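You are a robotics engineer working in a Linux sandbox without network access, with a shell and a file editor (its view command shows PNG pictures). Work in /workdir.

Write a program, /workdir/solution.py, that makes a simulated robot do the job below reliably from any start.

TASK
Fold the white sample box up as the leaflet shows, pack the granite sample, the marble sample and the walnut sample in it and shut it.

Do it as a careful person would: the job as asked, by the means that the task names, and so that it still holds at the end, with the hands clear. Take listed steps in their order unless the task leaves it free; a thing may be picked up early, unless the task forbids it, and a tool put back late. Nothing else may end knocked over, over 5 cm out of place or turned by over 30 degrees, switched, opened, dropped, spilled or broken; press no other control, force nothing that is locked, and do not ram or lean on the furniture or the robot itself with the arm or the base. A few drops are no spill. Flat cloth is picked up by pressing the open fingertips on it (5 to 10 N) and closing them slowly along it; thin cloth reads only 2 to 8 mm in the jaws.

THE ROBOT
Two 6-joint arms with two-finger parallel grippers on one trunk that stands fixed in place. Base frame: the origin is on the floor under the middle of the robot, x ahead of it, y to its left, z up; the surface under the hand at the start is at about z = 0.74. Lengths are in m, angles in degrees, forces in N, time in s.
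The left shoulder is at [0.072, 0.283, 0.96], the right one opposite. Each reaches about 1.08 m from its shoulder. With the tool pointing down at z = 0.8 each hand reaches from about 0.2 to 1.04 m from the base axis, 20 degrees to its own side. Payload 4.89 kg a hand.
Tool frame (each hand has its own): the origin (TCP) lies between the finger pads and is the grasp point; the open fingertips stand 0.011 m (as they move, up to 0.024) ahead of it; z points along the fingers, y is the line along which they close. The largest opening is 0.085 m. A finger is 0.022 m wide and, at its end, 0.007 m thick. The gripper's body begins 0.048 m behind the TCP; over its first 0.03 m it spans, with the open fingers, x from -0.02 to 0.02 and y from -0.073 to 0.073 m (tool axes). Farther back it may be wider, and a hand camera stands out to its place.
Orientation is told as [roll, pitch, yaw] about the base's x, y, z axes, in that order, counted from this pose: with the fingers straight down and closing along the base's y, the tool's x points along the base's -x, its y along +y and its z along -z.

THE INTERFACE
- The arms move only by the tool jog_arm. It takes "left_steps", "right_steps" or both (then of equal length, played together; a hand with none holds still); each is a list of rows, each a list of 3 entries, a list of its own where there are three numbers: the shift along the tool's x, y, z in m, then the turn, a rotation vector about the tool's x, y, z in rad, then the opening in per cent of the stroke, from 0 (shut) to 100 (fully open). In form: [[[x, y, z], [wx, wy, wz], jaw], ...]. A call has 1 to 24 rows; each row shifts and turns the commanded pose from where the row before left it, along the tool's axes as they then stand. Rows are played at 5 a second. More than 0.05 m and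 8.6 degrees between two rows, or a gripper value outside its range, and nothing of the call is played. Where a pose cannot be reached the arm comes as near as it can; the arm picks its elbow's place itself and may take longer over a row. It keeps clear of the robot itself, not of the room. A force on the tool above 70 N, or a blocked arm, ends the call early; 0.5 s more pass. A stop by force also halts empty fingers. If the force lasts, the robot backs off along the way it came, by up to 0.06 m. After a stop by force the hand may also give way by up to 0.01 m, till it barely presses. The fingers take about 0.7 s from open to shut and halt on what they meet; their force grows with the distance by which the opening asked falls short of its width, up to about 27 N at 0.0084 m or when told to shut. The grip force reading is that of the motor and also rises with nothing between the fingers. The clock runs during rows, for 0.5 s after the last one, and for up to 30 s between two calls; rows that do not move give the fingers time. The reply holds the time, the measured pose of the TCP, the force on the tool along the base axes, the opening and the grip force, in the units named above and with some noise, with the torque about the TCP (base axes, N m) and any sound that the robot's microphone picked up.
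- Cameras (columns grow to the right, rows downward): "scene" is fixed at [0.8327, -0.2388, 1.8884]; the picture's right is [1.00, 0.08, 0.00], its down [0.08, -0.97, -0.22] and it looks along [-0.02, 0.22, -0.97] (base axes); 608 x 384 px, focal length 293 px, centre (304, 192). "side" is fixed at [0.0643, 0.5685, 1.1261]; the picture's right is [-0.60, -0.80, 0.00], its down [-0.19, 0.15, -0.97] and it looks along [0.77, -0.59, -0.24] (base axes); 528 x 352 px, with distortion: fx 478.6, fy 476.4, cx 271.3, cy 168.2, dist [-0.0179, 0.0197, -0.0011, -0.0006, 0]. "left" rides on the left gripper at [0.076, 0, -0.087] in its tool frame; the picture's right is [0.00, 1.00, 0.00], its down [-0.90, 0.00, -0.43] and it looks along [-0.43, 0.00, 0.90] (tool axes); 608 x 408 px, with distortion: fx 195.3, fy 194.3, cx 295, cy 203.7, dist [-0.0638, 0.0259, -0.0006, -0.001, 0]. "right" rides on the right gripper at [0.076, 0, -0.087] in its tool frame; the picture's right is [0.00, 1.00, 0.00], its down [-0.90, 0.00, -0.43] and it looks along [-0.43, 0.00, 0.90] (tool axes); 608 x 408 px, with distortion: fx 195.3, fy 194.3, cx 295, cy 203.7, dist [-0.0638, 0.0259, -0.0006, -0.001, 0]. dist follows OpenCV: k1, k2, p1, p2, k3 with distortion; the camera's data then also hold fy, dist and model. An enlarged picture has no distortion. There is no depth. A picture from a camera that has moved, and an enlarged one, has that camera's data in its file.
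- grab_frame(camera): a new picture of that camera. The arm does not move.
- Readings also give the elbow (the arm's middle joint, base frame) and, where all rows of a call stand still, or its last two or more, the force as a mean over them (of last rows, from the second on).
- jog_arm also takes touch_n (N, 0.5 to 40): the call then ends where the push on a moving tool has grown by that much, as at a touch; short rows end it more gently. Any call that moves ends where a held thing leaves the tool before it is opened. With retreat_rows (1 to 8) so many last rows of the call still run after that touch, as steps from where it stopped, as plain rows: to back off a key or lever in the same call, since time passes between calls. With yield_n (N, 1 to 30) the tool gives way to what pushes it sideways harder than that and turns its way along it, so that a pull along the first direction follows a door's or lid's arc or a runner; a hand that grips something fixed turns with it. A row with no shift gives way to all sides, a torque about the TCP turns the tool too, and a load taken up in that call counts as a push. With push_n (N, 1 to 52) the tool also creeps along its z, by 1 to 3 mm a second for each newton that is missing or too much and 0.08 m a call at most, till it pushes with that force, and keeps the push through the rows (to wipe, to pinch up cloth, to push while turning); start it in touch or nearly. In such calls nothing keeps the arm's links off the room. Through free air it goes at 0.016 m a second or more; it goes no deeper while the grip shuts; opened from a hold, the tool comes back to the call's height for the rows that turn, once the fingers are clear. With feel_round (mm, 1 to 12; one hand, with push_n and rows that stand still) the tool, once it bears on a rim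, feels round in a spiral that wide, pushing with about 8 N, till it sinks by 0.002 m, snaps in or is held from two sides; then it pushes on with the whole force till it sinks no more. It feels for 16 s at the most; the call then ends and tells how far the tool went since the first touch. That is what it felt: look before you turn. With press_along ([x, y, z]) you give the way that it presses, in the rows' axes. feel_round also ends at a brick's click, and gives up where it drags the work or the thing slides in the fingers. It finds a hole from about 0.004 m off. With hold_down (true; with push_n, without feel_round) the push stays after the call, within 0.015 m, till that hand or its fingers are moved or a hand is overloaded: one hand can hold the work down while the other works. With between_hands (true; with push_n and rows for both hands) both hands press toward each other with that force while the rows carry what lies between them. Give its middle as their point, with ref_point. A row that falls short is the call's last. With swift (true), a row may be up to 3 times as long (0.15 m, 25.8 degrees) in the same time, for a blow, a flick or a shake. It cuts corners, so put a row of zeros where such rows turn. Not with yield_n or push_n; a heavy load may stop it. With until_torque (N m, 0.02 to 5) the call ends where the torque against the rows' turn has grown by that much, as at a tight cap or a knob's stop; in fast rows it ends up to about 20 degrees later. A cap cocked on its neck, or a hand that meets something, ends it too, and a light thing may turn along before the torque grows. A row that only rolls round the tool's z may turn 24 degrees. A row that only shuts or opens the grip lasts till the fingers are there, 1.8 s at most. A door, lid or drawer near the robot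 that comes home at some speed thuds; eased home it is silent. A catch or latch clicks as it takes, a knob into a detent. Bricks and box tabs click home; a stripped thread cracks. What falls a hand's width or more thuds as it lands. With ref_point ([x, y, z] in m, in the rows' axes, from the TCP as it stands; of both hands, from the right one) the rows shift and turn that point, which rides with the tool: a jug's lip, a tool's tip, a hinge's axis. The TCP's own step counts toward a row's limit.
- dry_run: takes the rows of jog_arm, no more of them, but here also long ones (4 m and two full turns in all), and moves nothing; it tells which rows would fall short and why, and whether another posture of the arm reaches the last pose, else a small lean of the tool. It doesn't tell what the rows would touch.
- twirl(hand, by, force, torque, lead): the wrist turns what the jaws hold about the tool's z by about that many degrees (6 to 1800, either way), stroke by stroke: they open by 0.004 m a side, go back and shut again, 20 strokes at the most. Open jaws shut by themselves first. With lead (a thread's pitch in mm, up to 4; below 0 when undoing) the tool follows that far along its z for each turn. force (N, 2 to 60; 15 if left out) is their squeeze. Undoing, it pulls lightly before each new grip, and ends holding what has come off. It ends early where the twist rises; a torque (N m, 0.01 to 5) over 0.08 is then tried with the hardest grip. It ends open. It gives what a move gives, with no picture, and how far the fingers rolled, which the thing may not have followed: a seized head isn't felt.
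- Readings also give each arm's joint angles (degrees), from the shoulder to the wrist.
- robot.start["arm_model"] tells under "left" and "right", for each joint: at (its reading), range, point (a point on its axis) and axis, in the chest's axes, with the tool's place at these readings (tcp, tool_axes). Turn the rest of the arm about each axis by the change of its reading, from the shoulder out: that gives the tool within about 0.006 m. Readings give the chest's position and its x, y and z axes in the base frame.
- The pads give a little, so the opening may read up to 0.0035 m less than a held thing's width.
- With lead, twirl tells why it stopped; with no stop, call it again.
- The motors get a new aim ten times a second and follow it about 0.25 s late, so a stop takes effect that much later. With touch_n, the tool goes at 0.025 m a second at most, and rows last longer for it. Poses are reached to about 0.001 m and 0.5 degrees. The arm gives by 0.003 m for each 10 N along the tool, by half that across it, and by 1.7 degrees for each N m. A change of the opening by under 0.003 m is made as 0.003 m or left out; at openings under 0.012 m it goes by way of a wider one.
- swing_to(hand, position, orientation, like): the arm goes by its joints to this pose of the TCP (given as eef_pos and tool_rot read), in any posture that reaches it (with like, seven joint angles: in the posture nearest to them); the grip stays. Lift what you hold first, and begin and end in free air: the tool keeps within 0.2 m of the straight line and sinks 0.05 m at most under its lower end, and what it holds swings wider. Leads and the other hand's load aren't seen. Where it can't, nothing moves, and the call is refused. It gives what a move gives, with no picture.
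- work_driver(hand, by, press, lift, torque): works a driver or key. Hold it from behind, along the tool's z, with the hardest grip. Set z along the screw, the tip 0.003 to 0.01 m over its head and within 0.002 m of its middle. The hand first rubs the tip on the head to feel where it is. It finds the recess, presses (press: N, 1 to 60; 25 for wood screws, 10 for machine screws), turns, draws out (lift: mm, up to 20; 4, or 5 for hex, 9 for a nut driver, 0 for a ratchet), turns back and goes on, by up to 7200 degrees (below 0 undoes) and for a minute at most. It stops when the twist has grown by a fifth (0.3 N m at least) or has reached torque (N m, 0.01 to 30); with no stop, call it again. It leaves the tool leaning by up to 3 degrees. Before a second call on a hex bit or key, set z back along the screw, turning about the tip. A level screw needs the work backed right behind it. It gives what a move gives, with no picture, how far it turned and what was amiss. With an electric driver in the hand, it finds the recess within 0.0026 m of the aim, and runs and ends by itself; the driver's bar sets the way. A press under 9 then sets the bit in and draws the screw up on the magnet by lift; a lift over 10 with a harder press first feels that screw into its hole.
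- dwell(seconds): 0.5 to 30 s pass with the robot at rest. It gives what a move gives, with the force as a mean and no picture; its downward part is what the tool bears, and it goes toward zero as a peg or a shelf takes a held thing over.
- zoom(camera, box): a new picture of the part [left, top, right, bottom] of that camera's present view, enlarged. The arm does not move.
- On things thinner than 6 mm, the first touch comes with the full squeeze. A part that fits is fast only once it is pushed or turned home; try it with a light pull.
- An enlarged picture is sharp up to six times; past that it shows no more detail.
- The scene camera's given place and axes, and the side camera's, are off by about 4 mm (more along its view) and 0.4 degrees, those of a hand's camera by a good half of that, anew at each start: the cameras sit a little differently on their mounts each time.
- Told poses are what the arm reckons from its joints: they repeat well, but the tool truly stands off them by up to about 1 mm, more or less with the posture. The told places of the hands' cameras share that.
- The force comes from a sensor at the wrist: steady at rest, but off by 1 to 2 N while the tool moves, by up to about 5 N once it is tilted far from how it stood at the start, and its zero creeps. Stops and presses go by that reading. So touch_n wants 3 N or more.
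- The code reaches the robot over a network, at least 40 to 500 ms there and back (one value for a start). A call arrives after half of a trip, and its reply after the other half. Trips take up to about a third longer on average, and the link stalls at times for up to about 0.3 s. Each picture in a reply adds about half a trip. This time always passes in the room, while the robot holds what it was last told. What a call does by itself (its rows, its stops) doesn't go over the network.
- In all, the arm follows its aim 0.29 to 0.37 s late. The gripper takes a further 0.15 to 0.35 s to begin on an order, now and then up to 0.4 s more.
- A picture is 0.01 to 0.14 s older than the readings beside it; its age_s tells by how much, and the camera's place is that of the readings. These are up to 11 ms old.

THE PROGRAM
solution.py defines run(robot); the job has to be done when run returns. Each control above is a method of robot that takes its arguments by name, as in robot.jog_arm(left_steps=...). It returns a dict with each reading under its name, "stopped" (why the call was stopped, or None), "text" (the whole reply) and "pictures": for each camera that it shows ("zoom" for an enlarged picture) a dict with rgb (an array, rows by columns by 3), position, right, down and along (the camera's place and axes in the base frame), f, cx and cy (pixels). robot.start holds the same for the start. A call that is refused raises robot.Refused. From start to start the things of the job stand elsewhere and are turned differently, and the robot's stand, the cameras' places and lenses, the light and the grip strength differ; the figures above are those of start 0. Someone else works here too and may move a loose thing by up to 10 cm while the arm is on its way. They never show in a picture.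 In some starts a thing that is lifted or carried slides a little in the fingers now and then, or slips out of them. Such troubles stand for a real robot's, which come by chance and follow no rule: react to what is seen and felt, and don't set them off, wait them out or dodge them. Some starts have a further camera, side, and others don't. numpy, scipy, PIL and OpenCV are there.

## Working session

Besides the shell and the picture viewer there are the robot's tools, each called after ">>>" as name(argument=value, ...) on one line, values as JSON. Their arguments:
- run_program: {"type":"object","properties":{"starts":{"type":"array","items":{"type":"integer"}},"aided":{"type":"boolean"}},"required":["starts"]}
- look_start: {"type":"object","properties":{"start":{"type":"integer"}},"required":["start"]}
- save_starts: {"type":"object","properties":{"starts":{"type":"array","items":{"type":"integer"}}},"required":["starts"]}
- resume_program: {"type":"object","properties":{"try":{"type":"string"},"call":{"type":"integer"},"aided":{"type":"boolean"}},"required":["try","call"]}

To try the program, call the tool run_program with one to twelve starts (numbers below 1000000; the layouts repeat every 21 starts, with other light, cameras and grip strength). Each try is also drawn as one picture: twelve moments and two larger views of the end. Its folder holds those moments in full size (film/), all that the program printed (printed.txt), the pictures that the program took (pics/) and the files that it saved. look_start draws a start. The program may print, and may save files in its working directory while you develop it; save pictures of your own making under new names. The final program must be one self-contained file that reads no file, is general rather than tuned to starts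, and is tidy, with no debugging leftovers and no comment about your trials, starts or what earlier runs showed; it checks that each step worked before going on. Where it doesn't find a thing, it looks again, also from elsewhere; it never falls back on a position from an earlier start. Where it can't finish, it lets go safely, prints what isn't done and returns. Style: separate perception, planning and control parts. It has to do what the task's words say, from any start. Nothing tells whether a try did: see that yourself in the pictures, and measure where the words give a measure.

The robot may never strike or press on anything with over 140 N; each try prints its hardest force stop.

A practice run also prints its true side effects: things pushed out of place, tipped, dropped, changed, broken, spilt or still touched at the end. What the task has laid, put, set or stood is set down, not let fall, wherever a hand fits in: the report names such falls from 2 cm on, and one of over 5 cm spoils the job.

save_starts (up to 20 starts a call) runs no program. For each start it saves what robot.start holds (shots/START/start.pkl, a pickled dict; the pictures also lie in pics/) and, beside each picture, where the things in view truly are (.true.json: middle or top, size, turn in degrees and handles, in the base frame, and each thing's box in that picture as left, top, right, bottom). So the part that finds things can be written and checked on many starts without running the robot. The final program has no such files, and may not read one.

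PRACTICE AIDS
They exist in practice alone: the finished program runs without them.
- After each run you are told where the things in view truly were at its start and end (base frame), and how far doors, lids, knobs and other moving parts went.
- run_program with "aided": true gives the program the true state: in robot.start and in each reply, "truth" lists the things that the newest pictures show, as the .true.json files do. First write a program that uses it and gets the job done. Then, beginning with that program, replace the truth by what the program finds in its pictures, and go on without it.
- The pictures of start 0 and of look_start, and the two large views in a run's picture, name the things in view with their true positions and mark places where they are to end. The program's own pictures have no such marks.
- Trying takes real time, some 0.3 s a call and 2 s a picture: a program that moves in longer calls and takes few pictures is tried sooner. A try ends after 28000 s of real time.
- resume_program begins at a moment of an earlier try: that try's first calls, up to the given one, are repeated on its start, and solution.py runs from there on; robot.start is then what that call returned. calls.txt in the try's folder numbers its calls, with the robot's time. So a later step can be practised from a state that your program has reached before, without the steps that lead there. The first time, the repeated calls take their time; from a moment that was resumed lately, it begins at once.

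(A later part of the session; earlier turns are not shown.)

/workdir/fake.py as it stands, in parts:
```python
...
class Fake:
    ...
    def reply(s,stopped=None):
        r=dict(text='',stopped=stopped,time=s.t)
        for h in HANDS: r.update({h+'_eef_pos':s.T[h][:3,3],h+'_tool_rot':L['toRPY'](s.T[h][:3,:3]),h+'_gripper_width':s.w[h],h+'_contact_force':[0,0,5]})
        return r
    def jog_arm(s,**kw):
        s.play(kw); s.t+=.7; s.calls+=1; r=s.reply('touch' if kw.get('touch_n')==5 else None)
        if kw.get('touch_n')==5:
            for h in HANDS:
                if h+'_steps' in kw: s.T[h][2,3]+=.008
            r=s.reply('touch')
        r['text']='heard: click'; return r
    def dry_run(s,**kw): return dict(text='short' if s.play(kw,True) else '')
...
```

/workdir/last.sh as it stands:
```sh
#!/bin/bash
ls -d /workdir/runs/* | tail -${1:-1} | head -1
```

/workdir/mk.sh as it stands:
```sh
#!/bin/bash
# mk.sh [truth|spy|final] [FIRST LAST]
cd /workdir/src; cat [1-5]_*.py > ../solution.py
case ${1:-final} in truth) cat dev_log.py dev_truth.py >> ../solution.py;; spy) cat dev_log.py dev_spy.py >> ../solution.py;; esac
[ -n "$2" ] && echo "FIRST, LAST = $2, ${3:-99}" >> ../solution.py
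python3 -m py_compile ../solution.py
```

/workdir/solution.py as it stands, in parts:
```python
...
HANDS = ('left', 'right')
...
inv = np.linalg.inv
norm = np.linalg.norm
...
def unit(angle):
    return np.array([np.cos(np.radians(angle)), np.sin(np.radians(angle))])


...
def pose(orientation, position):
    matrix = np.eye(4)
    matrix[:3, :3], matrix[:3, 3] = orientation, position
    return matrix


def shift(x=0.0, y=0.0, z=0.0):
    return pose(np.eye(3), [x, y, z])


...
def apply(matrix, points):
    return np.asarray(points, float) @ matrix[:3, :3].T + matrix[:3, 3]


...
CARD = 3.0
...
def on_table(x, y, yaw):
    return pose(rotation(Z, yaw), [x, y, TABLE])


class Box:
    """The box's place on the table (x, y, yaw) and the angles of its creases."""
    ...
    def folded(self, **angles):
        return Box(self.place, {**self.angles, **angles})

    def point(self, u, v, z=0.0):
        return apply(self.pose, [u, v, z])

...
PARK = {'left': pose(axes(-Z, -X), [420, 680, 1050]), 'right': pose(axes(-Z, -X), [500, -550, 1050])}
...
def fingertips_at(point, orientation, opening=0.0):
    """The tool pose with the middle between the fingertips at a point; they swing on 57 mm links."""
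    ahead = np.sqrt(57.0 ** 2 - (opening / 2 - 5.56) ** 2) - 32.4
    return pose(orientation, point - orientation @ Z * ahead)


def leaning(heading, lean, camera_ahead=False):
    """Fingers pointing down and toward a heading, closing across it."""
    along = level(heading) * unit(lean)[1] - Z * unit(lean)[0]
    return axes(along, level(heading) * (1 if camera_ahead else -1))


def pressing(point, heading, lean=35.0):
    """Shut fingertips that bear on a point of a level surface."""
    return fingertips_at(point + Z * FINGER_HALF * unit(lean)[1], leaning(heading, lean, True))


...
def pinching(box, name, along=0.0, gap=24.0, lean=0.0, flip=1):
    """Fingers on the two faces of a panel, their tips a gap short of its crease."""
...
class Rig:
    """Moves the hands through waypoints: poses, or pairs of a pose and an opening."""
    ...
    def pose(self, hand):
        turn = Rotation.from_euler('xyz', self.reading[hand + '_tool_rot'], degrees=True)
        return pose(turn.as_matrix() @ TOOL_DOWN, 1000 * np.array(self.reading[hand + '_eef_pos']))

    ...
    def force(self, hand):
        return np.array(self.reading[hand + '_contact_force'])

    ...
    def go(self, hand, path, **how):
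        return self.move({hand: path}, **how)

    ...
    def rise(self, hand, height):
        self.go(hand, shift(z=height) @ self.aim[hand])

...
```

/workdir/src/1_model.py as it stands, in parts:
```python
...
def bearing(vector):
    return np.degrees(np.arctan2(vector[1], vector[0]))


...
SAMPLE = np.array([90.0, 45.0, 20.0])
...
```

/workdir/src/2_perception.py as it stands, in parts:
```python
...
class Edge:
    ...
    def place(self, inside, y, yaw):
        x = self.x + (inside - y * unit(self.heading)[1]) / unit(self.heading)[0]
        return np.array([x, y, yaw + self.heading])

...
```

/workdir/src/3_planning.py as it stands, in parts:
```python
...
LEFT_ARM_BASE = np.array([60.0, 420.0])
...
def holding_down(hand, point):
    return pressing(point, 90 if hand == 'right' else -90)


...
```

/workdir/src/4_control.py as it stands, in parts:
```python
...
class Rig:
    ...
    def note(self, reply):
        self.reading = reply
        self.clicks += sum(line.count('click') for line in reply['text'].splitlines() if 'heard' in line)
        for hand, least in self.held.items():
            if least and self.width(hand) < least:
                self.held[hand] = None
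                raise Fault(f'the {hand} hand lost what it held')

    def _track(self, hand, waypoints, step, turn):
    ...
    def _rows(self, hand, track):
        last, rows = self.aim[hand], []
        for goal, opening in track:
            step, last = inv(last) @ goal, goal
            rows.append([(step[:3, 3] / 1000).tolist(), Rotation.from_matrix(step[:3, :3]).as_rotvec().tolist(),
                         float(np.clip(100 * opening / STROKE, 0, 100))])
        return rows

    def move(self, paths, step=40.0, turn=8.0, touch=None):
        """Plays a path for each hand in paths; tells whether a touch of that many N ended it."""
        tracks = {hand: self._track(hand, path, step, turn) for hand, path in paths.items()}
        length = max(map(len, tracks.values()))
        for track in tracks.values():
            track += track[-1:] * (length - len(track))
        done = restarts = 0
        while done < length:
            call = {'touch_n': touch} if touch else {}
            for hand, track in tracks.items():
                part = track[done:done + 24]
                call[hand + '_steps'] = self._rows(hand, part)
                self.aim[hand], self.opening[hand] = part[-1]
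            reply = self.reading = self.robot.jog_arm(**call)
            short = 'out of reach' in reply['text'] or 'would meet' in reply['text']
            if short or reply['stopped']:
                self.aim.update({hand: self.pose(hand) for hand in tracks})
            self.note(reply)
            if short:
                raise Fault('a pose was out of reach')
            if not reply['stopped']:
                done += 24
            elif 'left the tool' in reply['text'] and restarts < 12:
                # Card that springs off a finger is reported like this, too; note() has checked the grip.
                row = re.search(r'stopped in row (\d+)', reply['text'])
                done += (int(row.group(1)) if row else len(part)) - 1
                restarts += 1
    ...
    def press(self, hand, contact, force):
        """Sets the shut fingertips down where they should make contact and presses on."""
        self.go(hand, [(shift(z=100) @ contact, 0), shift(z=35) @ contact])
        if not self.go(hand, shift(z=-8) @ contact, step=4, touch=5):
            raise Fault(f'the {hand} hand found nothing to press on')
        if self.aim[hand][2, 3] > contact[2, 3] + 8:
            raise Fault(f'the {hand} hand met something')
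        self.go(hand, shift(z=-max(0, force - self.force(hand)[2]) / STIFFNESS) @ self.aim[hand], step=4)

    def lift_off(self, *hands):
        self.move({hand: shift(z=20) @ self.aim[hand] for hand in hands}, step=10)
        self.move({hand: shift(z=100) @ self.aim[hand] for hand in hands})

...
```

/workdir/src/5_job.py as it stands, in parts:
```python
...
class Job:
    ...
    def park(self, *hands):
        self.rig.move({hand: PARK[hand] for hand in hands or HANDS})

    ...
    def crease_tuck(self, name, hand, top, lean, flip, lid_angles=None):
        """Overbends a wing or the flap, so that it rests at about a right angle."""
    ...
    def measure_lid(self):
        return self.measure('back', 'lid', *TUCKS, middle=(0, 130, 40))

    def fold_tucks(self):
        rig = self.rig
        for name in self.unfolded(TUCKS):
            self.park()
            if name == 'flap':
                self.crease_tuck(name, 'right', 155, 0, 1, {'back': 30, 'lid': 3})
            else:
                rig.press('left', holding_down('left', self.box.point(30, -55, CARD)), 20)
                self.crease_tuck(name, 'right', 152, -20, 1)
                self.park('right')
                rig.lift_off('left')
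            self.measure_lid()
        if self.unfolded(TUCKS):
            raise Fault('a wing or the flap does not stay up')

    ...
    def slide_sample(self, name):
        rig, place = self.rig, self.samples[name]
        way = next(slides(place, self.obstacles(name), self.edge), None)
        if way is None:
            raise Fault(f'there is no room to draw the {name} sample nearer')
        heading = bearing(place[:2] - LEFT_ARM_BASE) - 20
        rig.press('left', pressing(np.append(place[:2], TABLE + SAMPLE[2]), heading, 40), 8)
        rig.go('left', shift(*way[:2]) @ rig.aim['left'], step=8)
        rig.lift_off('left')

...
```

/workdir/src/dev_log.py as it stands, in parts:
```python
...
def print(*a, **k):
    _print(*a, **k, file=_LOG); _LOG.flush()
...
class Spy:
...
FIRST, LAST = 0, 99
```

>>> run_program(starts=[7,18], aided=true)

```text
start 7: the program ran to its end; ended at 61 s after 27 calls; force stops 0; side effects: sample box front is still touched; picture: runs/028_start7/film.png
truly, at the start (base frame, m): white sample box middle [0.767, -0.224, 0.741], turned 147.0 degrees; granite sample middle [0.731, 0.086, 0.75], turned -41.0 degrees; white sample box inside top [0.766, -0.226, 0.743], turned 147.0 degrees; marble sample middle [1.0, 0.019, 0.75], turned 55.0 degrees; walnut sample middle [0.878, 0.024, 0.75], turned 115.0 degrees; white sample box lid middle [0.637, -0.428, 0.741], turned to 0.0 degrees (shut 90.0, open 0.0); white sample box right lid wing middle [0.543, -0.371, 0.741], turned to 0.0 degrees (shut 90.0, open 0.0); white sample box back wall middle [0.7, -0.328, 0.741], turned to -0.0 degrees (shut 90.0, open 0.0); white sample box lid flap middle [0.575, -0.523, 0.741], turned to 0.0 degrees (shut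 90.0, open 0.0); white sample box right back ear middle [0.601, -0.264, 0.741], turned to 0.0 degrees (shut 90.0, open 0.0); white sample box left lid wing middle [0.727, -0.489, 0.741], turned to 0.0 degrees (shut 90.0, open 0.0); white sample box left back ear middle [0.8, -0.391, 0.741], turned to 0.0 degrees (shut 90.0, open 0.0); white sample box right side middle [0.667, -0.161, 0.741], turned to 0.0 degrees (shut 90.0, open 0.0); white sample box right front ear middle [0.735, -0.055, 0.741], turned to 0.0 degrees (shut 90.0, open 0.0); white sample box left side middle [0.866, -0.288, 0.741], turned to 0.0 degrees (shut 90.0, open 0.0); white sample box inner wall middle [0.86, -0.079, 0.741], turned to 0.0 degrees (shut 90.0, open 0.0)
truly, at the end (base frame, m): white sample box middle [0.77, -0.253, 0.742], turned 153.0 degrees; granite sample middle [0.731, 0.086, 0.75], turned -41.0 degrees; white sample box inside top [0.77, -0.254, 0.743], turned 153.0 degrees; marble sample middle [1.0, 0.019, 0.75], turned 55.0 degrees; walnut sample middle [0.878, 0.024, 0.75], turned 115.0 degrees; white sample box front wall middle [0.827, -0.143, 0.741], turned to -0.0 degrees (shut 90.0, open 0.0); white sample box wall top middle [0.838, -0.121, 0.741], turned to 0.0 degrees (shut 90.0, open 0.0); white sample box inner wall middle [0.849, -0.099, 0.742], turned to -0.0 degrees (shut 90.0, open 0.0); white sample box right front ear middle [0.723, -0.088, 0.742], turned to 0.0 degrees (shut 90.0, open 0.0); white sample box left front ear middle [0.933, -0.195, 0.742], turned to 0.0 degrees (shut 90.0, open 0.0); white sample box right side middle [0.665, -0.199, 0.742], turned to -0.0 degrees (shut 90.0, open 0.0); white sample box left side middle [0.876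, -0.307, 0.742], turned to 0.0 degrees (shut 90.0, open 0.0); white sample box back wall middle [0.714, -0.363, 0.742], turned to -0.0 degrees (shut 90.0, open 0.0); white sample box right back ear middle [0.61, -0.308, 0.742], turned to 0.0 degrees (shut 90.0, open 0.0); white sample box left back ear middle [0.819, -0.416, 0.742], turned to 0.0 degrees (shut 90.0, open 0.0); white sample box lid flap middle [0.609, -0.569, 0.742], turned to 0.0 degrees (shut 90.0, open 0.0)
truly, parts that move: white sample box lid turns from 90 (shut) to 0 (open) degrees: 0 at the start, 0 to 0 on the way, 0 at the end; white sample box right lid wing turns from 90 (shut) to 0 (open) degrees: 0 at the start, 0 to 0 on the way, 0 at the end; white sample box back wall turns from 90 (shut) to 0 (open) degrees: -0 at the start, -0 to -0 on the way, -0 at the end; white sample box lid flap turns from 90 (shut) to 0 (open) degrees: 0 at the start, 0 to 0 on the way, 0 at the end; white sample box right back ear turns from 90 (shut) to 0 (open) degrees: 0 at the start, 0 to 0 on the way, 0 at the end; white sample box left lid wing turns from 90 (shut) to 0 (open) degrees: 0 at the start, 0 to 0 on the way, 0 at the end; white sample box left back ear turns from 90 (shut) to 0 (open) degrees: 0 at the start, 0 to 0 on the way, 0 at the end; white sample box right side turns from 90 (shut) to 0 (open) degrees: 0 at the start, 0 to 0 on the way, -0 at the end

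start 18: the program ran to its end; ended at 615 s after 196 calls; force stops 0; side effects: sample box is still touched; picture: runs/028_start18/film.png
truly, at the start (base frame, m): white sample box middle [0.76, -0.226, 0.741], turned -155.0 degrees; granite sample middle [0.664, 0.147, 0.75], turned -164.0 degrees; white sample box inside top [0.761, -0.227, 0.743], turned -155.0 degrees; marble sample middle [0.775, 0.114, 0.75], turned 117.0 degrees; walnut sample middle [0.893, 0.174, 0.75], turned -138.0 degrees; white sample box right side middle [0.653, -0.275, 0.741], turned to 0.0 degrees (shut 90.0, open 0.0); white sample box right back ear middle [0.704, -0.387, 0.741], turned to 0.0 degrees (shut 90.0, open 0.0); white sample box right front ear middle [0.601, -0.161, 0.741], turned to 0.0 degrees (shut 90.0, open 0.0); white sample box back wall middle [0.812, -0.338, 0.741], turned to -0.0 degrees (shut 90.0, open 0.0); white sample box front wall middle [0.709, -0.114, 0.741], turned to -0.0 degrees (shut 90.0, open 0.0); white sample box wall top middle [0.698, -0.091, 0.741], turned to 0.0 degrees (shut 90.0, open 0.0); white sample box inner wall middle [0.688, -0.069, 0.741], turned to 0.0 degrees (shut 90.0, open 0.0); white sample box left side middle [0.867, -0.176, 0.741], turned to 0.0 degrees (shut 90.0, open 0.0); white sample box right lid wing middle [0.763, -0.493, 0.741], turned to 0.0 degrees (shut 90.0, open 0.0); white sample box left back ear middle [0.918, -0.288, 0.741], turned to 0.0 degrees (shut 90.0, open 0.0); white sample box lid middle [0.861, -0.445, 0.741], turned to 0.0 degrees (shut 90.0, open 0.0)
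truly, at the end (base frame, m): white sample box middle [0.733, -0.18, 0.741], turned 90.0 degrees; granite sample middle [0.664, 0.147, 0.75], turned -164.0 degrees; white sample box inside top [0.731, -0.18, 0.743], turned 90.0 degrees; marble sample middle [0.775, 0.114, 0.75], turned 117.0 degrees; walnut sample middle [0.893, 0.174, 0.75], turned -138.0 degrees; white sample box right front ear middle [0.832, -0.111, 0.763], turned to 89.6 degrees (shut 90.0, open 0.0); white sample box inner wall middle [0.828, -0.18, 0.765], turned to 99.4 degrees (shut 90.0, open 0.0); white sample box wall top middle [0.832, -0.18, 0.785], turned to 79.4 degrees (shut 90.0, open 0.0); white sample box front wall middle [0.835, -0.18, 0.763], turned to 89.4 degrees (shut 90.0, open 0.0); white sample box right side middle [0.733, -0.083, 0.763], turned to 89.7 degrees (shut 90.0, open 0.0); white sample box left front ear middle [0.831, -0.25, 0.763], turned to 89.5 degrees (shut 90.0, open 0.0); white sample box lid flap middle [0.417, -0.179, 0.876], turned to 0.0 degrees (shut 90.0, open 0.0); white sample box right lid wing middle [0.512, -0.071, 0.818], turned to 0.0 degrees (shut 90.0, open 0.0); white sample box lid middle [0.514, -0.179, 0.817], turned to -3.2 degrees (shut 90.0, open 0.0); white sample box left side middle [0.733, -0.277, 0.763], turned to 89.2 degrees (shut 90.0, open 0.0); white sample box right back ear middle [0.633, -0.107, 0.763], turned to 86.0 degrees (shut 90.0, open 0.0)
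truly, parts that move: white sample box right side turns from 90 (shut) to 0 (open) degrees: 0 at the start, -0.4 to 142.1 on the way, 89.7 at the end; white sample box right back ear turns from 90 (shut) to 0 (open) degrees: 0 at the start, -17.3 to 144.5 on the way, 86 at the end; white sample box right front ear turns from 90 (shut) to 0 (open) degrees: 0 at the start, -17.3 to 145 on the way, 89.6 at the end; white sample box back wall turns from 90 (shut) to 0 (open) degrees: -0 at the start, -1.3 to 83.5 on the way, 34.8 at the end; white sample box front wall turns from 90 (shut) to 0 (open) degrees: -0 at the start, -0 to 91 on the way, 89.4 at the end; white sample box wall top turns from 90 (shut) to 0 (open) degrees: 0 at the start, 0 to 98.1 on the way, 79.4 at the end; white sample box inner wall turns from 90 (shut) to 0 (open) degrees: 0 at the start, 0 to 111.1 on the way, 99.4 at the end; white sample box left side turns from 90 (shut) to 0 (open) degrees: 0 at the start, 0 to 145.5 on the way, 89.2 at the end
```

```bash
cd /workdir; for k in 2 1; do cat $(./last.sh $k)/log.txt | cut -c1-200; done
```

```text
== find the things call 0 t=0.0
blank [ 760.  -226.   204.7]
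samples {'granite': array([664., 147., -74.]), 'marble': array([775., 114., 207.]), 'walnut': array([893., 174., -48.])}
== raise the side walls call 4 t=3.5
  box 7 t=8.0 [ 760.  -226.   204.7] tilt 0 
  box 21 t=49.6 [ 676.  -249.   187.3] tilt 0 
  box 35 t=89.1 [ 665.  -251.   182.3] tilt 0 
  box 58 t=181.8 [ 665.  -251.   182.3] tilt 0 side_r=84 side_l=86 ear_fr=-6 ear_fl=-10 ear_br=-6 ear_bl=-10
== fold the front ears in call 58 t=181.8
  box 84 t=272.0 [ 666.  -251.   182.1] tilt 0 ear_fr=85 ear_fl=85
== roll the front wall over call 84 t=272.0
   NOTE 104 325.6 heard: click, click
  box 113 t=342.2 [ 669. -252.  182.] tilt 0 side_r=89 side_l=89 ear_fr=90 ear_fl=90 front=89 rim=80 inner=99
== fold the back ears in call 113 t=342.2
  box 140 t=433.7 [ 670.  -252.   182.6] tilt 0 ear_br=85 ear_bl=86
== turn the box call 140 t=433.7
  box 150 t=463.1 [ 732.  -179.    89.7] tilt 0 lid=-2
== raise the back wall call 150 t=463.1
  box 169 t=526.5 [ 732.  -180.    89.7] tilt 0 back=35
== fold the wings and the flap call 169 t=526.5
  box 189 t=592.1 [ 733. -180.   90.] tilt 0 lid=-3 wing_l=86
   NOTE 195 614.0 right hand out of reach, approached as far as the arm can: row 12 (row 12: the arm would meet the other arm; short by 0.011 m and 2.0 degrees)
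FAULT a pose was out of reach 195 614.0 ['File "solution.py", line 914, in f', 'File "solution.py", line 753, in fold_tucks', 'File "solution.py", line 708, in crease_tuck']
left [ 789.5 -136.7  768.9] [-5.1  0.8 16. ] 0.0
right [ 504.2 -122.   936.4] [-1.2 -0.4 -0.7] 68.3
[ 733. -180.   90.] 0 ear_bl=0 back=0 wing_l=0 {'granite': array([664., 147., -74.]), 'marble': array([775., 114., 207.]), 'walnut': array([893., 174., -48.])}
== find the things call 0 t=0.0
blank [ 767.  -224.   147.4]
samples {'granite': array([731.,  86.,  49.]), 'marble': array([1000.,   19.,  145.]), 'walnut': array([878.,  24., 205.])}
== raise the side walls call 4 t=3.9
  box 7 t=7.1 [ 767.  -224.   147.4] tilt 0 
  box 22 t=45.1 [ 770.  -253.   152.9] tilt 0 
FAULT the left hand found nothing to press on 26 61.3 ['File "solution.py", line 914, in f', 'File "solution.py", line 584, in raise_sides', 'File "solution.py", line 573, in bring_to_edge']
left [ 822.2 -128.   768.4] [-1.  -2.2  3.9] 0.0
right [ 500.9 -550.  1049.1] [-0.1  0.6 -0.2] 85.3
[ 770.  -253.   152.8] 0  {'granite': array([731.,  86.,  49.]), 'marble': array([1000.,   19.,  145.]), 'walnut': array([878.,  24., 205.])}
```

```bash
cd /workdir; sed -n '8,28p' runs/028_start7/calls.txt | cut -c1-250; cat runs/028_start7/printed.txt | head; ls runs/028_start7/film
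```

```text
8 12.7 s jog_arm
9 18.2 s jog_arm
10 19.2 s jog_arm
11 22.0 s jog_arm
12 23.2 s jog_arm
13 27.1 s jog_arm
14 29.9 s jog_arm
15 30.8 s jog_arm
16 36.0 s jog_arm
17 37.1 s jog_arm
18 38.6 s jog_arm
19 44.1 s jog_arm
20 45.1 s jog_arm
21 45.1 s grab_frame
22 45.3 s grab_frame
23 50.7 s jog_arm
24 57.1 s jog_arm
25 58.3 s jog_arm
26 61.3 s jog_arm
27 61.3 s grab_frame
00_0s.png
01_7s.png
02_13s.png
03_18s.png
04_27s.png
05_36s.png
06_36s.png
07_44s.png
08_51s.png
09_57s.png
10_61s.png
11_61s.png
```

View /workdir/runs/028_start7/film.png

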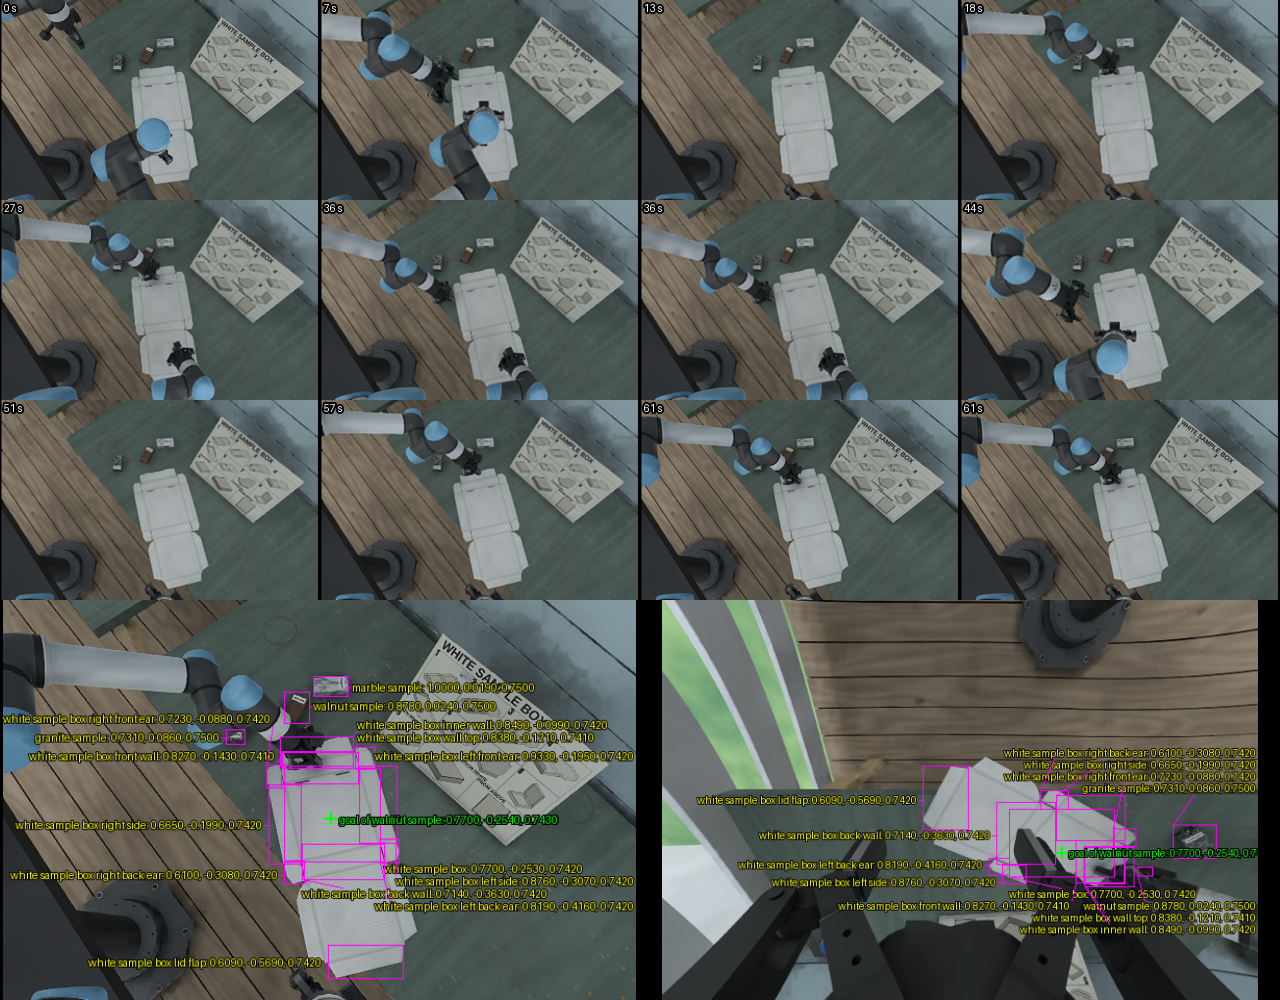

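```bash
cd /workdir; cat > src/dev_e.py <<'EOF'
def run(robot):
    spy = Spy(robot); rig = Rig(spy)
    def box():
        spy.grab_frame(camera='scene'); return spy.box()
    b = box(); rig.go('left', PARK['left'])
    for tag, lean, op, n, way in (('tilt', 35, 0, 10, (-25, -10)), ('vert shut', 0, 0, 10, (0, -30)), ('vert open', 0, 85, 10, (0, -30)), ('vert open 25', 0, 85, 25, (0, -30))):
        p = b.point(0, 0, CARD); T = fingertips_at(p + Z * 11 * unit(lean)[1], leaning(75 if lean else 0, lean, lean > 0), op)
        rig.go('right', [(shift(z=50) @ T, op), shift(z=10) @ T]); f0 = rig.force('right')
        t = rig.go('right', shift(z=-8) @ T, step=4, touch=5); print(tag, 'touch', t, rig.pose('right')[2, 3] - T[2, 3], rig.force('right') - f0, rig.reading['stopped'])
        rig.go('right', shift(z=-(n - rig.force('right')[2]) / 2.2) @ rig.aim['right'], step=4); print(' pressed', rig.force('right') - f0)
        for k in range(2):
            rig.go('right', shift(way[0] / 2, way[1] / 2) @ rig.aim['right'], step=5); print(' drag', rig.force('right') - f0)
        rig.rise('right', 30); c = box(); print(' moved', c.place - b.place, way); b = c
EOF
cat src/[1-5]_*.py src/dev_log.py src/dev_e.py > solution.py
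```

```text
(no output)
```

>>> run_program(starts=[7], aided=true)

```text
start 7: the program ran to its end; ended at 40 s after 30 calls; force stops 0; side effects: none; picture: runs/029_start7/film.png
truly, at the start (base frame, m): white sample box middle [0.767, -0.224, 0.741], turned 147.0 degrees; granite sample middle [0.731, 0.086, 0.75], turned -41.0 degrees; white sample box inside top [0.766, -0.226, 0.743], turned 147.0 degrees; marble sample middle [1.0, 0.019, 0.75], turned 55.0 degrees; walnut sample middle [0.878, 0.024, 0.75], turned 115.0 degrees; white sample box lid middle [0.637, -0.428, 0.741], turned to 0.0 degrees (shut 90.0, open 0.0); white sample box right lid wing middle [0.543, -0.371, 0.741], turned to 0.0 degrees (shut 90.0, open 0.0); white sample box back wall middle [0.7, -0.328, 0.741], turned to -0.0 degrees (shut 90.0, open 0.0); white sample box lid flap middle [0.575, -0.523, 0.741], turned to 0.0 degrees (shut 90.0, open 0.0); white sample box right back ear middle [0.601, -0.264, 0.741], turned to 0.0 degrees (shut 90.0, open 0.0); white sample box left lid wing middle [0.727, -0.489, 0.741], turned to 0.0 degrees (shut 90.0, open 0.0); white sample box left back ear middle [0.8, -0.391, 0.741], turned to 0.0 degrees (shut 90.0, open 0.0); white sample box right side middle [0.667, -0.161, 0.741], turned to 0.0 degrees (shut 90.0, open 0.0); white sample box right front ear middle [0.735, -0.055, 0.741], turned to 0.0 degrees (shut 90.0, open 0.0); white sample box left side middle [0.866, -0.288, 0.741], turned to 0.0 degrees (shut 90.0, open 0.0); white sample box inner wall middle [0.86, -0.079, 0.741], turned to 0.0 degrees (shut 90.0, open 0.0)
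truly, at the end (base frame, m): white sample box middle [0.75, -0.297, 0.742], turned 147.0 degrees; granite sample middle [0.731, 0.086, 0.75], turned -41.0 degrees; white sample box inside top [0.749, -0.299, 0.743], turned 147.0 degrees; marble sample middle [1.0, 0.019, 0.75], turned 55.0 degrees; walnut sample middle [0.878, 0.024, 0.75], turned 115.0 degrees; white sample box left side middle [0.85, -0.361, 0.742], turned to 0.0 degrees (shut 90.0, open 0.0); white sample box back wall middle [0.684, -0.401, 0.742], turned to 0.0 degrees (shut 90.0, open 0.0); white sample box right side middle [0.651, -0.234, 0.742], turned to 0.1 degrees (shut 90.0, open 0.0); white sample box front wall middle [0.817, -0.194, 0.742], turned to 0.0 degrees (shut 90.0, open 0.0); white sample box wall top middle [0.83, -0.173, 0.742], turned to -0.0 degrees (shut 90.0, open 0.0); white sample box left back ear middle [0.783, -0.464, 0.742], turned to 0.0 degrees (shut 90.0, open 0.0); white sample box right back ear middle [0.585, -0.337, 0.742], turned to 0.0 degrees (shut 90.0, open 0.0); white sample box left front ear middle [0.917, -0.256, 0.742], turned to 0.0 degrees (shut 90.0, open 0.0); white sample box inner wall middle [0.843, -0.152, 0.742], turned to -0.0 degrees (shut 90.0, open 0.0); white sample box right front ear middle [0.719, -0.128, 0.742], turned to 0.0 degrees (shut 90.0, open 0.0); white sample box lid middle [0.62, -0.5, 0.741], turned to -0.0 degrees (shut 90.0, open 0.0)
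truly, parts that move: white sample box lid turns from 90 (shut) to 0 (open) degrees: 0 at the start, 0 to 0 on the way, -0 at the end; white sample box right lid wing turns from 90 (shut) to 0 (open) degrees: 0 at the start, 0 to 0 on the way, 0 at the end; white sample box back wall turns from 90 (shut) to 0 (open) degrees: -0 at the start, -0 to -0 on the way, 0 at the end; white sample box lid flap turns from 90 (shut) to 0 (open) degrees: 0 at the start, 0 to 0 on the way, 0 at the end; white sample box right back ear turns from 90 (shut) to 0 (open) degrees: 0 at the start, 0 to 0 on the way, 0 at the end; white sample box left lid wing turns from 90 (shut) to 0 (open) degrees: 0 at the start, 0 to 0 on the way, 0 at the end; white sample box left back ear turns from 90 (shut) to 0 (open) degrees: 0 at the start, 0 to 0 on the way, 0 at the end; white sample box right side turns from 90 (shut) to 0 (open) degrees: 0 at the start, 0 to 0.1 on the way, 0.1 at the end
```

```bash
cd /workdir; cat $(./last.sh)/log.txt | cut -c1-250
```

```text
tilt touch True -0.33781913656071083 [-0.1  0.1  1.1] stopped in row 5 (right hand): the force on the tool changed by as much as was asked; the commanded pose now lies on the row's line, as far along as the tool got
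 pressed [-2.1  0.4  7. ]
 drag [ 1.8 -0.1  6.8]
 drag [2.6 0.3 8.8]
 moved [-20.   -7.    0.6] (-25, -10)
vert shut touch True -0.3281799461256014 [ 0.3 -0.4  0.4] stopped in row 5 (right hand): the force on the tool changed by as much as was asked; the commanded pose now lies on the row's line, as far along as the tool got
 pressed [-2.1 -0.7  8. ]
 drag [-0.3  1.9  7.5]
 drag [-1.   1.8  6.8]
 moved [  2.  -21.   -0.1] (0, -30)
vert open touch True 0.08990440001309707 [0.1 0.2 0.6] stopped in row 5 (right hand): the force on the tool changed by as much as was asked; the commanded pose now lies on the row's line, as far along as the tool got
 pressed [-2.5 -0.3  8. ]
 drag [-0.8  3.   7.3]
 drag [-0.1  2.6  8.5]
 moved [  1.  -23.   -0.5] (0, -30)
vert open 25 touch True -0.1100955999869484 [0.8 0.3 0.9] stopped in row 5 (right hand): the force on the tool changed by as much as was asked; the commanded pose now lies on the row's line, as far along as the tool got
 pressed [-5.3 -0.5 20.7]
 drag [-1.4  8.2 18.9]
 drag [-0.9  8.2 16.3]
 moved [  0.  -22.   -0.3] (0, -30)
```

```bash
cd /workdir; sed -i 's/shift(z=-8) @ contact, step=4, touch=5/shift(z=-18) @ contact, step=4, touch=5/' src/4_control.py; cat > src/dev_e.py <<'EOF'
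def run(robot):
    spy = Spy(robot); rig = Rig(spy)
    def box():
        spy.grab_frame(camera='scene'); return spy.box()
    b = box()
    for tag, ls, n, d in (('FW', (0, -125), 10, (-25, -6, 8)), ('floor', (0, -80), 10, (-25, -6, 8)), ('floor20', (0, -80), 20, (-25, -6, 8))):
        spots = {'left': b.point(*ls, CARD), 'right': b.point(-30, 230, CARD)}
        for hand, heading in (('left', -60), ('right', 75)):
            T = pressing(spots[hand], heading); rig.go(hand, [(shift(z=60) @ T, 0), shift(z=10) @ T]); f0 = rig.force(hand)
            rig.go(hand, shift(z=-18) @ T, step=4, touch=5); e = rig.pose(hand)[2, 3] - T[2, 3]
            rig.go(hand, shift(z=-n / 2.2) @ rig.aim[hand], step=4); print(tag, hand, 'free', f0, 'touch at', round(e, 1), 'pressed', rig.force(hand))
        A = dict(rig.aim)
        for k in (1, 2):
            S = [on_table(*(b.place + np.array(d) * q / 2)) @ inv(b.pose) for q in np.linspace(k - 1, k, 5)[1:]]
            rig.move({h: [shift(*(apply(s, spots[h]) - spots[h])) @ A[h] for s in S] for h in HANDS}); print(' drag', [rig.force(h) for h in HANDS], [rig.pose(h)[:3, 3] - rig.aim[h][:3, 3] for h in HANDS])
        rig.move({h: shift(z=30) @ rig.aim[h] for h in HANDS}); c = box(); print(' moved', c.place - b.place, d); b = c
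EOF
cat src/[1-5]_*.py src/dev_log.py src/dev_e.py > solution.py
```

```text
(no output)
```

>>> resume_program(try="028_start7", call=8, aided=true)

```text
start 7: the program ran to its end; ended at 61 s after 32 calls; force stops 0; side effects: none; picture: runs/030_start7/film.png
truly, at the start (base frame, m): white sample box middle [0.767, -0.224, 0.741], turned 147.0 degrees; granite sample middle [0.731, 0.086, 0.75], turned -41.0 degrees; white sample box inside top [0.766, -0.226, 0.743], turned 147.0 degrees; marble sample middle [1.0, 0.019, 0.75], turned 55.0 degrees; walnut sample middle [0.878, 0.024, 0.75], turned 115.0 degrees; white sample box lid middle [0.637, -0.428, 0.741], turned to 0.0 degrees (shut 90.0, open 0.0); white sample box right lid wing middle [0.543, -0.371, 0.741], turned to 0.0 degrees (shut 90.0, open 0.0); white sample box back wall middle [0.7, -0.328, 0.741], turned to -0.0 degrees (shut 90.0, open 0.0); white sample box lid flap middle [0.575, -0.523, 0.741], turned to 0.0 degrees (shut 90.0, open 0.0); white sample box right back ear middle [0.601, -0.264, 0.741], turned to 0.0 degrees (shut 90.0, open 0.0); white sample box left lid wing middle [0.727, -0.489, 0.741], turned to 0.0 degrees (shut 90.0, open 0.0); white sample box left back ear middle [0.8, -0.391, 0.741], turned to 0.0 degrees (shut 90.0, open 0.0); white sample box right side middle [0.667, -0.161, 0.741], turned to 0.0 degrees (shut 90.0, open 0.0); white sample box right front ear middle [0.735, -0.055, 0.741], turned to 0.0 degrees (shut 90.0, open 0.0); white sample box left side middle [0.866, -0.288, 0.741], turned to 0.0 degrees (shut 90.0, open 0.0); white sample box inner wall middle [0.86, -0.079, 0.741], turned to 0.0 degrees (shut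 90.0, open 0.0)
truly, at the end (base frame, m): white sample box middle [0.762, -0.256, 0.742], turned 153.0 degrees; granite sample middle [0.731, 0.086, 0.75], turned -41.0 degrees; white sample box inside top [0.761, -0.257, 0.743], turned 153.0 degrees; marble sample middle [1.0, 0.019, 0.75], turned 55.0 degrees; walnut sample middle [0.878, 0.024, 0.75], turned 115.0 degrees; white sample box lid middle [0.652, -0.471, 0.741], turned to 0.0 degrees (shut 90.0, open 0.0); white sample box front wall middle [0.818, -0.146, 0.742], turned to 0.0 degrees (shut 90.0, open 0.0); white sample box left lid wing middle [0.748, -0.523, 0.742], turned to 0.1 degrees (shut 90.0, open 0.0); white sample box wall top middle [0.829, -0.124, 0.742], turned to 0.0 degrees (shut 90.0, open 0.0); white sample box right front ear middle [0.714, -0.09, 0.742], turned to 0.0 degrees (shut 90.0, open 0.0); white sample box inner wall middle [0.84, -0.102, 0.742], turned to 0.0 degrees (shut 90.0, open 0.0); white sample box right side middle [0.657, -0.202, 0.742], turned to 0.0 degrees (shut 90.0, open 0.0); white sample box lid flap middle [0.601, -0.572, 0.742], turned to 0.0 degrees (shut 90.0, open 0.0); white sample box back wall middle [0.706, -0.366, 0.742], turned to -0.0 degrees (shut 90.0, open 0.0); white sample box right lid wing middle [0.554, -0.424, 0.742], turned to 0.0 degrees (shut 90.0, open 0.0); white sample box left back ear middle [0.811, -0.418, 0.742], turned to 0.0 degrees (shut 90.0, open 0.0)
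truly, parts that move: white sample box lid turns from 90 (shut) to 0 (open) degrees: 0 at the start, 0 to 0 on the way, 0 at the end; white sample box right lid wing turns from 90 (shut) to 0 (open) degrees: 0 at the start, 0 to 0 on the way, 0 at the end; white sample box back wall turns from 90 (shut) to 0 (open) degrees: -0 at the start, -0 to -0 on the way, -0 at the end; white sample box lid flap turns from 90 (shut) to 0 (open) degrees: 0 at the start, 0 to 0 on the way, 0 at the end; white sample box right back ear turns from 90 (shut) to 0 (open) degrees: 0 at the start, 0 to 0 on the way, 0 at the end; white sample box left lid wing turns from 90 (shut) to 0 (open) degrees: 0 at the start, 0 to 0.1 on the way, 0.1 at the end; white sample box left back ear turns from 90 (shut) to 0 (open) degrees: 0 at the start, 0 to 0 on the way, 0 at the end; white sample box right side turns from 90 (shut) to 0 (open) degrees: 0 at the start, 0 to 0 on the way, 0 at the end
```

```bash
cd /workdir; cat $(./last.sh)/log.txt | cut -c1-250
```

```text
FW left free [ 0.1 -2.2 -0.3] touch at -0.8 pressed [-1.7 -1.2  8.4]
FW right free [ 0.1 -0.7  1.8] touch at -0.7 pressed [-2.4  2.  14.3]
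 drag [array([ 2. , -2.5,  1.7]), array([-1.8,  5.8, 14.2])] [array([0.2, 0.4, 4.7]), array([0.5, 1.1, 4.3])]
 drag [array([ 1.6, -2.4,  1.8]), array([-3. ,  4.6, 14.1])] [array([0.1, 0.1, 4.7]), array([0.3, 1.4, 4.4])]
 moved [ -4.  -10.    2.4] (-25, -6, 8)
floor left free [ 0.1 -2.6  0.1] touch at -0.7 pressed [-1.4 -1.5  8.4]
floor right free [-0.5  0.1  1.4] touch at -0.0 pressed [-2.9  1.7 14.3]
 drag [array([ 1.1, -2.3,  1.3]), array([-1.5,  6.2, 15.1])] [array([0.3, 0. , 4.6]), array([0.5, 1.7, 3.8])]
 drag [array([ 1.3, -3. ,  1.6]), array([-2.5,  5.7, 15.5])] [array([-0. ,  0.1,  4.5]), array([-0.5,  1.6,  3.7])]
 moved [ -1. -10.   2.] (-25, -6, 8)
floor20 left free [ 0.2 -2.3 -0.3] touch at -0.6 pressed [-2.8 -0.7 14.4]
floor20 right free [-0.2 -0.1  1.3] touch at -0.3 pressed [-4.6  2.4 25. ]
 drag [array([-0.4, -1.9,  2.6]), array([-3.4,  8.8, 25.9])] [array([-0.7,  0.4,  9. ]), array([0.1, 1.5, 8.2])]
 drag [array([ 2. , -2. ,  2.1]), array([-5. ,  9.1, 24.9])] [array([0.6, 0.3, 9.1]), array([-0.1,  1.9,  8.4])]
 moved [  0.  -12.    1.3] (-25, -6, 8)
```

```bash
cd /workdir
python3 - <<'EOF'
p='src/4_control.py'; s=open(p).read()
s=s.replace('''                self.aim.update({hand: self.pose(hand) for hand in tracks})
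            self.note(reply)
''','''                self._after_stop(tracks, reply['stopped'])
            self.note(reply)
''')
s=s.replace('''    def move(self, paths''','''    def _after_stop(self, moved, stopped):
        """A stop makes both hands aim where they stand; a hand that was pressing has to press again."""
        for hand in HANDS:
            aim = self.aim[hand]
            if hand in moved or stopped:
                self.aim[hand] = self.pose(hand)
            if hand not in moved and 1.5 < norm(aim[:3, 3] - self.aim[hand][:3, 3]) < 20:
                self.robot.jog_arm(**{hand + '_steps': self._rows(hand, self._track(hand, aim, 5, 8))})
                self.aim[hand] = aim

    def move(self, paths''')
open(p,'w').write(s)
EOF
cat > src/dev_e.py <<'EOF'
def run(robot):
    spy = Spy(robot); rig = Rig(robot); b = Box([730, -180, 90], dict(back=35, lid=-2))
    rig.move(PARK)
    for holder, hand, name in (('right', 'left', 'wing_r'), ('left', 'right', 'wing_r')):
        s = 1 if holder == 'right' else -1
        for u, heading, lean in ((-30 * s, 90 * s, 35), (-30 * s, 50 * s, 35), (-30*s, 90 * s, 15)):
            rig.go(holder, (shift(z=25) @ pressing(b.point(u, -55, CARD), heading, lean), 0))
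            for l in (-20, -35):
                grip = lambda a, gap=24: shift(z=25) @ pinching(b.folded(**{name: a}), name, 0, gap, l, 1)
                P = [shift(z=60) @ grip(0, 100), grip(0, 70)] + [grip(a) for a in (0, 40, 80, 110, 130, 152)]
                tr = rig._track(hand, P, np.inf, 120.)
                print(holder, u, heading, lean, hand, l, robot.dry_run(**{hand + '_steps': rig._rows(hand, tr)})['text'][:170])
        rig.go(holder, PARK[holder])
EOF
cat src/[1-5]_*.py src/dev_log.py src/dev_e.py > solution.py
```

```text
(no output)
```

>>> run_program(starts=[7], aided=true)

```text
start 7: the program ran to its end; ended at 30 s after 21 calls; force stops 0; side effects: none; picture: runs/031_start7/film.png
truly, at the start (base frame, m): white sample box middle [0.767, -0.224, 0.741], turned 147.0 degrees; granite sample middle [0.731, 0.086, 0.75], turned -41.0 degrees; white sample box inside top [0.766, -0.226, 0.743], turned 147.0 degrees; marble sample middle [1.0, 0.019, 0.75], turned 55.0 degrees; walnut sample middle [0.878, 0.024, 0.75], turned 115.0 degrees; white sample box lid middle [0.637, -0.428, 0.741], turned to 0.0 degrees (shut 90.0, open 0.0); white sample box right lid wing middle [0.543, -0.371, 0.741], turned to 0.0 degrees (shut 90.0, open 0.0); white sample box back wall middle [0.7, -0.328, 0.741], turned to -0.0 degrees (shut 90.0, open 0.0); white sample box lid flap middle [0.575, -0.523, 0.741], turned to 0.0 degrees (shut 90.0, open 0.0); white sample box right back ear middle [0.601, -0.264, 0.741], turned to 0.0 degrees (shut 90.0, open 0.0); white sample box left lid wing middle [0.727, -0.489, 0.741], turned to 0.0 degrees (shut 90.0, open 0.0); white sample box left back ear middle [0.8, -0.391, 0.741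], turned to 0.0 degrees (shut 90.0, open 0.0); white sample box right side middle [0.667, -0.161, 0.741], turned to 0.0 degrees (shut 90.0, open 0.0); white sample box right front ear middle [0.735, -0.055, 0.741], turned to 0.0 degrees (shut 90.0, open 0.0); white sample box left side middle [0.866, -0.288, 0.741], turned to 0.0 degrees (shut 90.0, open 0.0); white sample box inner wall middle [0.86, -0.079, 0.741], turned to 0.0 degrees (shut 90.0, open 0.0)
truly, at the end (base frame, m): white sample box middle [0.767, -0.224, 0.741], turned 147.0 degrees; granite sample middle [0.731, 0.086, 0.75], turned -41.0 degrees; white sample box inside top [0.766, -0.226, 0.743], turned 147.0 degrees; marble sample middle [1.0, 0.019, 0.75], turned 55.0 degrees; walnut sample middle [0.878, 0.024, 0.75], turned 115.0 degrees; white sample box lid flap middle [0.575, -0.523, 0.741], turned to 0.0 degrees (shut 90.0, open 0.0); white sample box right lid wing middle [0.543, -0.371, 0.741], turned to 0.0 degrees (shut 90.0, open 0.0); white sample box lid middle [0.637, -0.428, 0.741], turned to 0.0 degrees (shut 90.0, open 0.0); white sample box left lid wing middle [0.727, -0.489, 0.741], turned to 0.0 degrees (shut 90.0, open 0.0); white sample box back wall middle [0.7, -0.328, 0.741], turned to -0.0 degrees (shut 90.0, open 0.0); white sample box right back ear middle [0.601, -0.264, 0.741], turned to 0.0 degrees (shut 90.0, open 0.0)
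truly, parts that move: white sample box lid turns from 90 (shut) to 0 (open) degrees: 0 at the start, 0 to 0 on the way, 0 at the end; white sample box right lid wing turns from 90 (shut) to 0 (open) degrees: 0 at the start, 0 to 0 on the way, 0 at the end; white sample box back wall turns from 90 (shut) to 0 (open) degrees: -0 at the start, -0 to -0 on the way, -0 at the end; white sample box lid flap turns from 90 (shut) to 0 (open) degrees: 0 at the start, 0 to 0 on the way, 0 at the end; white sample box right back ear turns from 90 (shut) to 0 (open) degrees: 0 at the start, 0 to 0 on the way, 0 at the end; white sample box left lid wing turns from 90 (shut) to 0 (open) degrees: 0 at the start, 0 to 0 on the way, 0 at the end; white sample box left back ear turns from 90 (shut) to 0 (open) degrees: 0 at the start, 0 to 0 on the way, 0 at the end; white sample box right side turns from 90 (shut) to 0 (open) degrees: 0 at the start, 0 to 0 on the way, 0 at the end
```

```bash
cd /workdir; cat $(./last.sh)/log.txt | cut -c1-250
```

```text
right -30 90 35 left -20 every row is in reach
right -30 90 35 left -35 every row is in reach
right -30 50 35 left -20 left hand would fall short: row 8 (row 8: the arm would meet the other arm; short by 0.004 m and 5.0 degrees; no clear posture reaches the last pose from here; it does wi
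right -30 50 35 left -35 every row is in reach
right -30 90 15 left -20 every row is in reach
right -30 90 15 left -35 every row is in reach
left 30 -90 35 right -20 right hand would fall short: row 1, 2, 3, 4 (row 1: the arm would meet the other arm; short by 0.153 m and 23.0 degrees; another posture of the arm reaches the last pose)
left 30 -90 35 right -35 right hand would fall short: row 1, 2, 3, 4 (row 1: the arm would meet the other arm; short by 0.176 m and 27.0 degrees; another posture of the arm reaches the last pose)
left 30 -50 35 right -20 right hand would fall short: row 1, 2, 3, 4, 5 (row 1: the arm would meet the other arm; short by 0.146 m and 22.0 degrees; another posture of the arm reaches the last po
left 30 -50 35 right -35 right hand would fall short: row 1, 2, 3, 4, 5, 6, 7, 8 (row 1: the arm would meet the other arm; short by 0.139 m and 21.0 degrees; another posture of the arm reaches th
left 30 -90 15 right -20 right hand would fall short: row 1, 2, 3, 4, 5 (row 1: the arm would meet the other arm; short by 0.163 m and 25.0 degrees; another posture of the arm reaches the last po
left 30 -90 15 right -35 right hand would fall short: row 1, 2, 3, 4 (row 1: the arm would meet the other arm; short by 0.187 m and 29.0 degrees; another posture of the arm reaches the last pose)
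```

```bash
cd /workdir; python3 - <<'EOF'
p='src/5_job.py'; s=open(p).read()
s=s.replace('''                rig.press('left', holding_down('left', self.box.point(30, -55, CARD)), 20)
                self.crease_tuck(name, 'right', 152, -20, 1)
                self.park('right')
                rig.lift_off('left')
            self.measure_lid()''','''                hand, holder, u = ('right', 'left', 30) if name == 'wing_l' else ('left', 'right', -30)
                rig.press(holder, holding_down(holder, self.box.point(u, -55, CARD)), 20)
                self.crease_tuck(name, hand, 152, -24, 1)
                self.park(hand)
                rig.lift_off(holder)
            self.measure_lid()''')
s=s.replace("heading = bearing(place[:2] - LEFT_ARM_BASE) - 20","heading = bearing(place[:2] - LEFT_ARM_BASE) - 8").replace("TABLE + SAMPLE[2]), heading, 40), 8)","TABLE + SAMPLE[2]), heading, 48), 8)")
open(p,'w').write(s)
EOF
python3 fake.py all 9; python3 fake.py ends $(seq 0 19) | tr '\n' ' ' | sed 's/start/\nstart/g' | sed 's/  */ /g' | grep "BAD\|FAULT\|start 13"; ./mk.sh truth
```

```text
start 9
  route 16 clear 59 65
  slide walnut [931.  78. 243.] [-65.  26.   0.]
  t 787 calls 219 pics 35
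start 13 route 19 clear 47 53 slide marble [1035. -47. -86.] [-141. 206. 0.] t 160 calls 54 pics 13 
```

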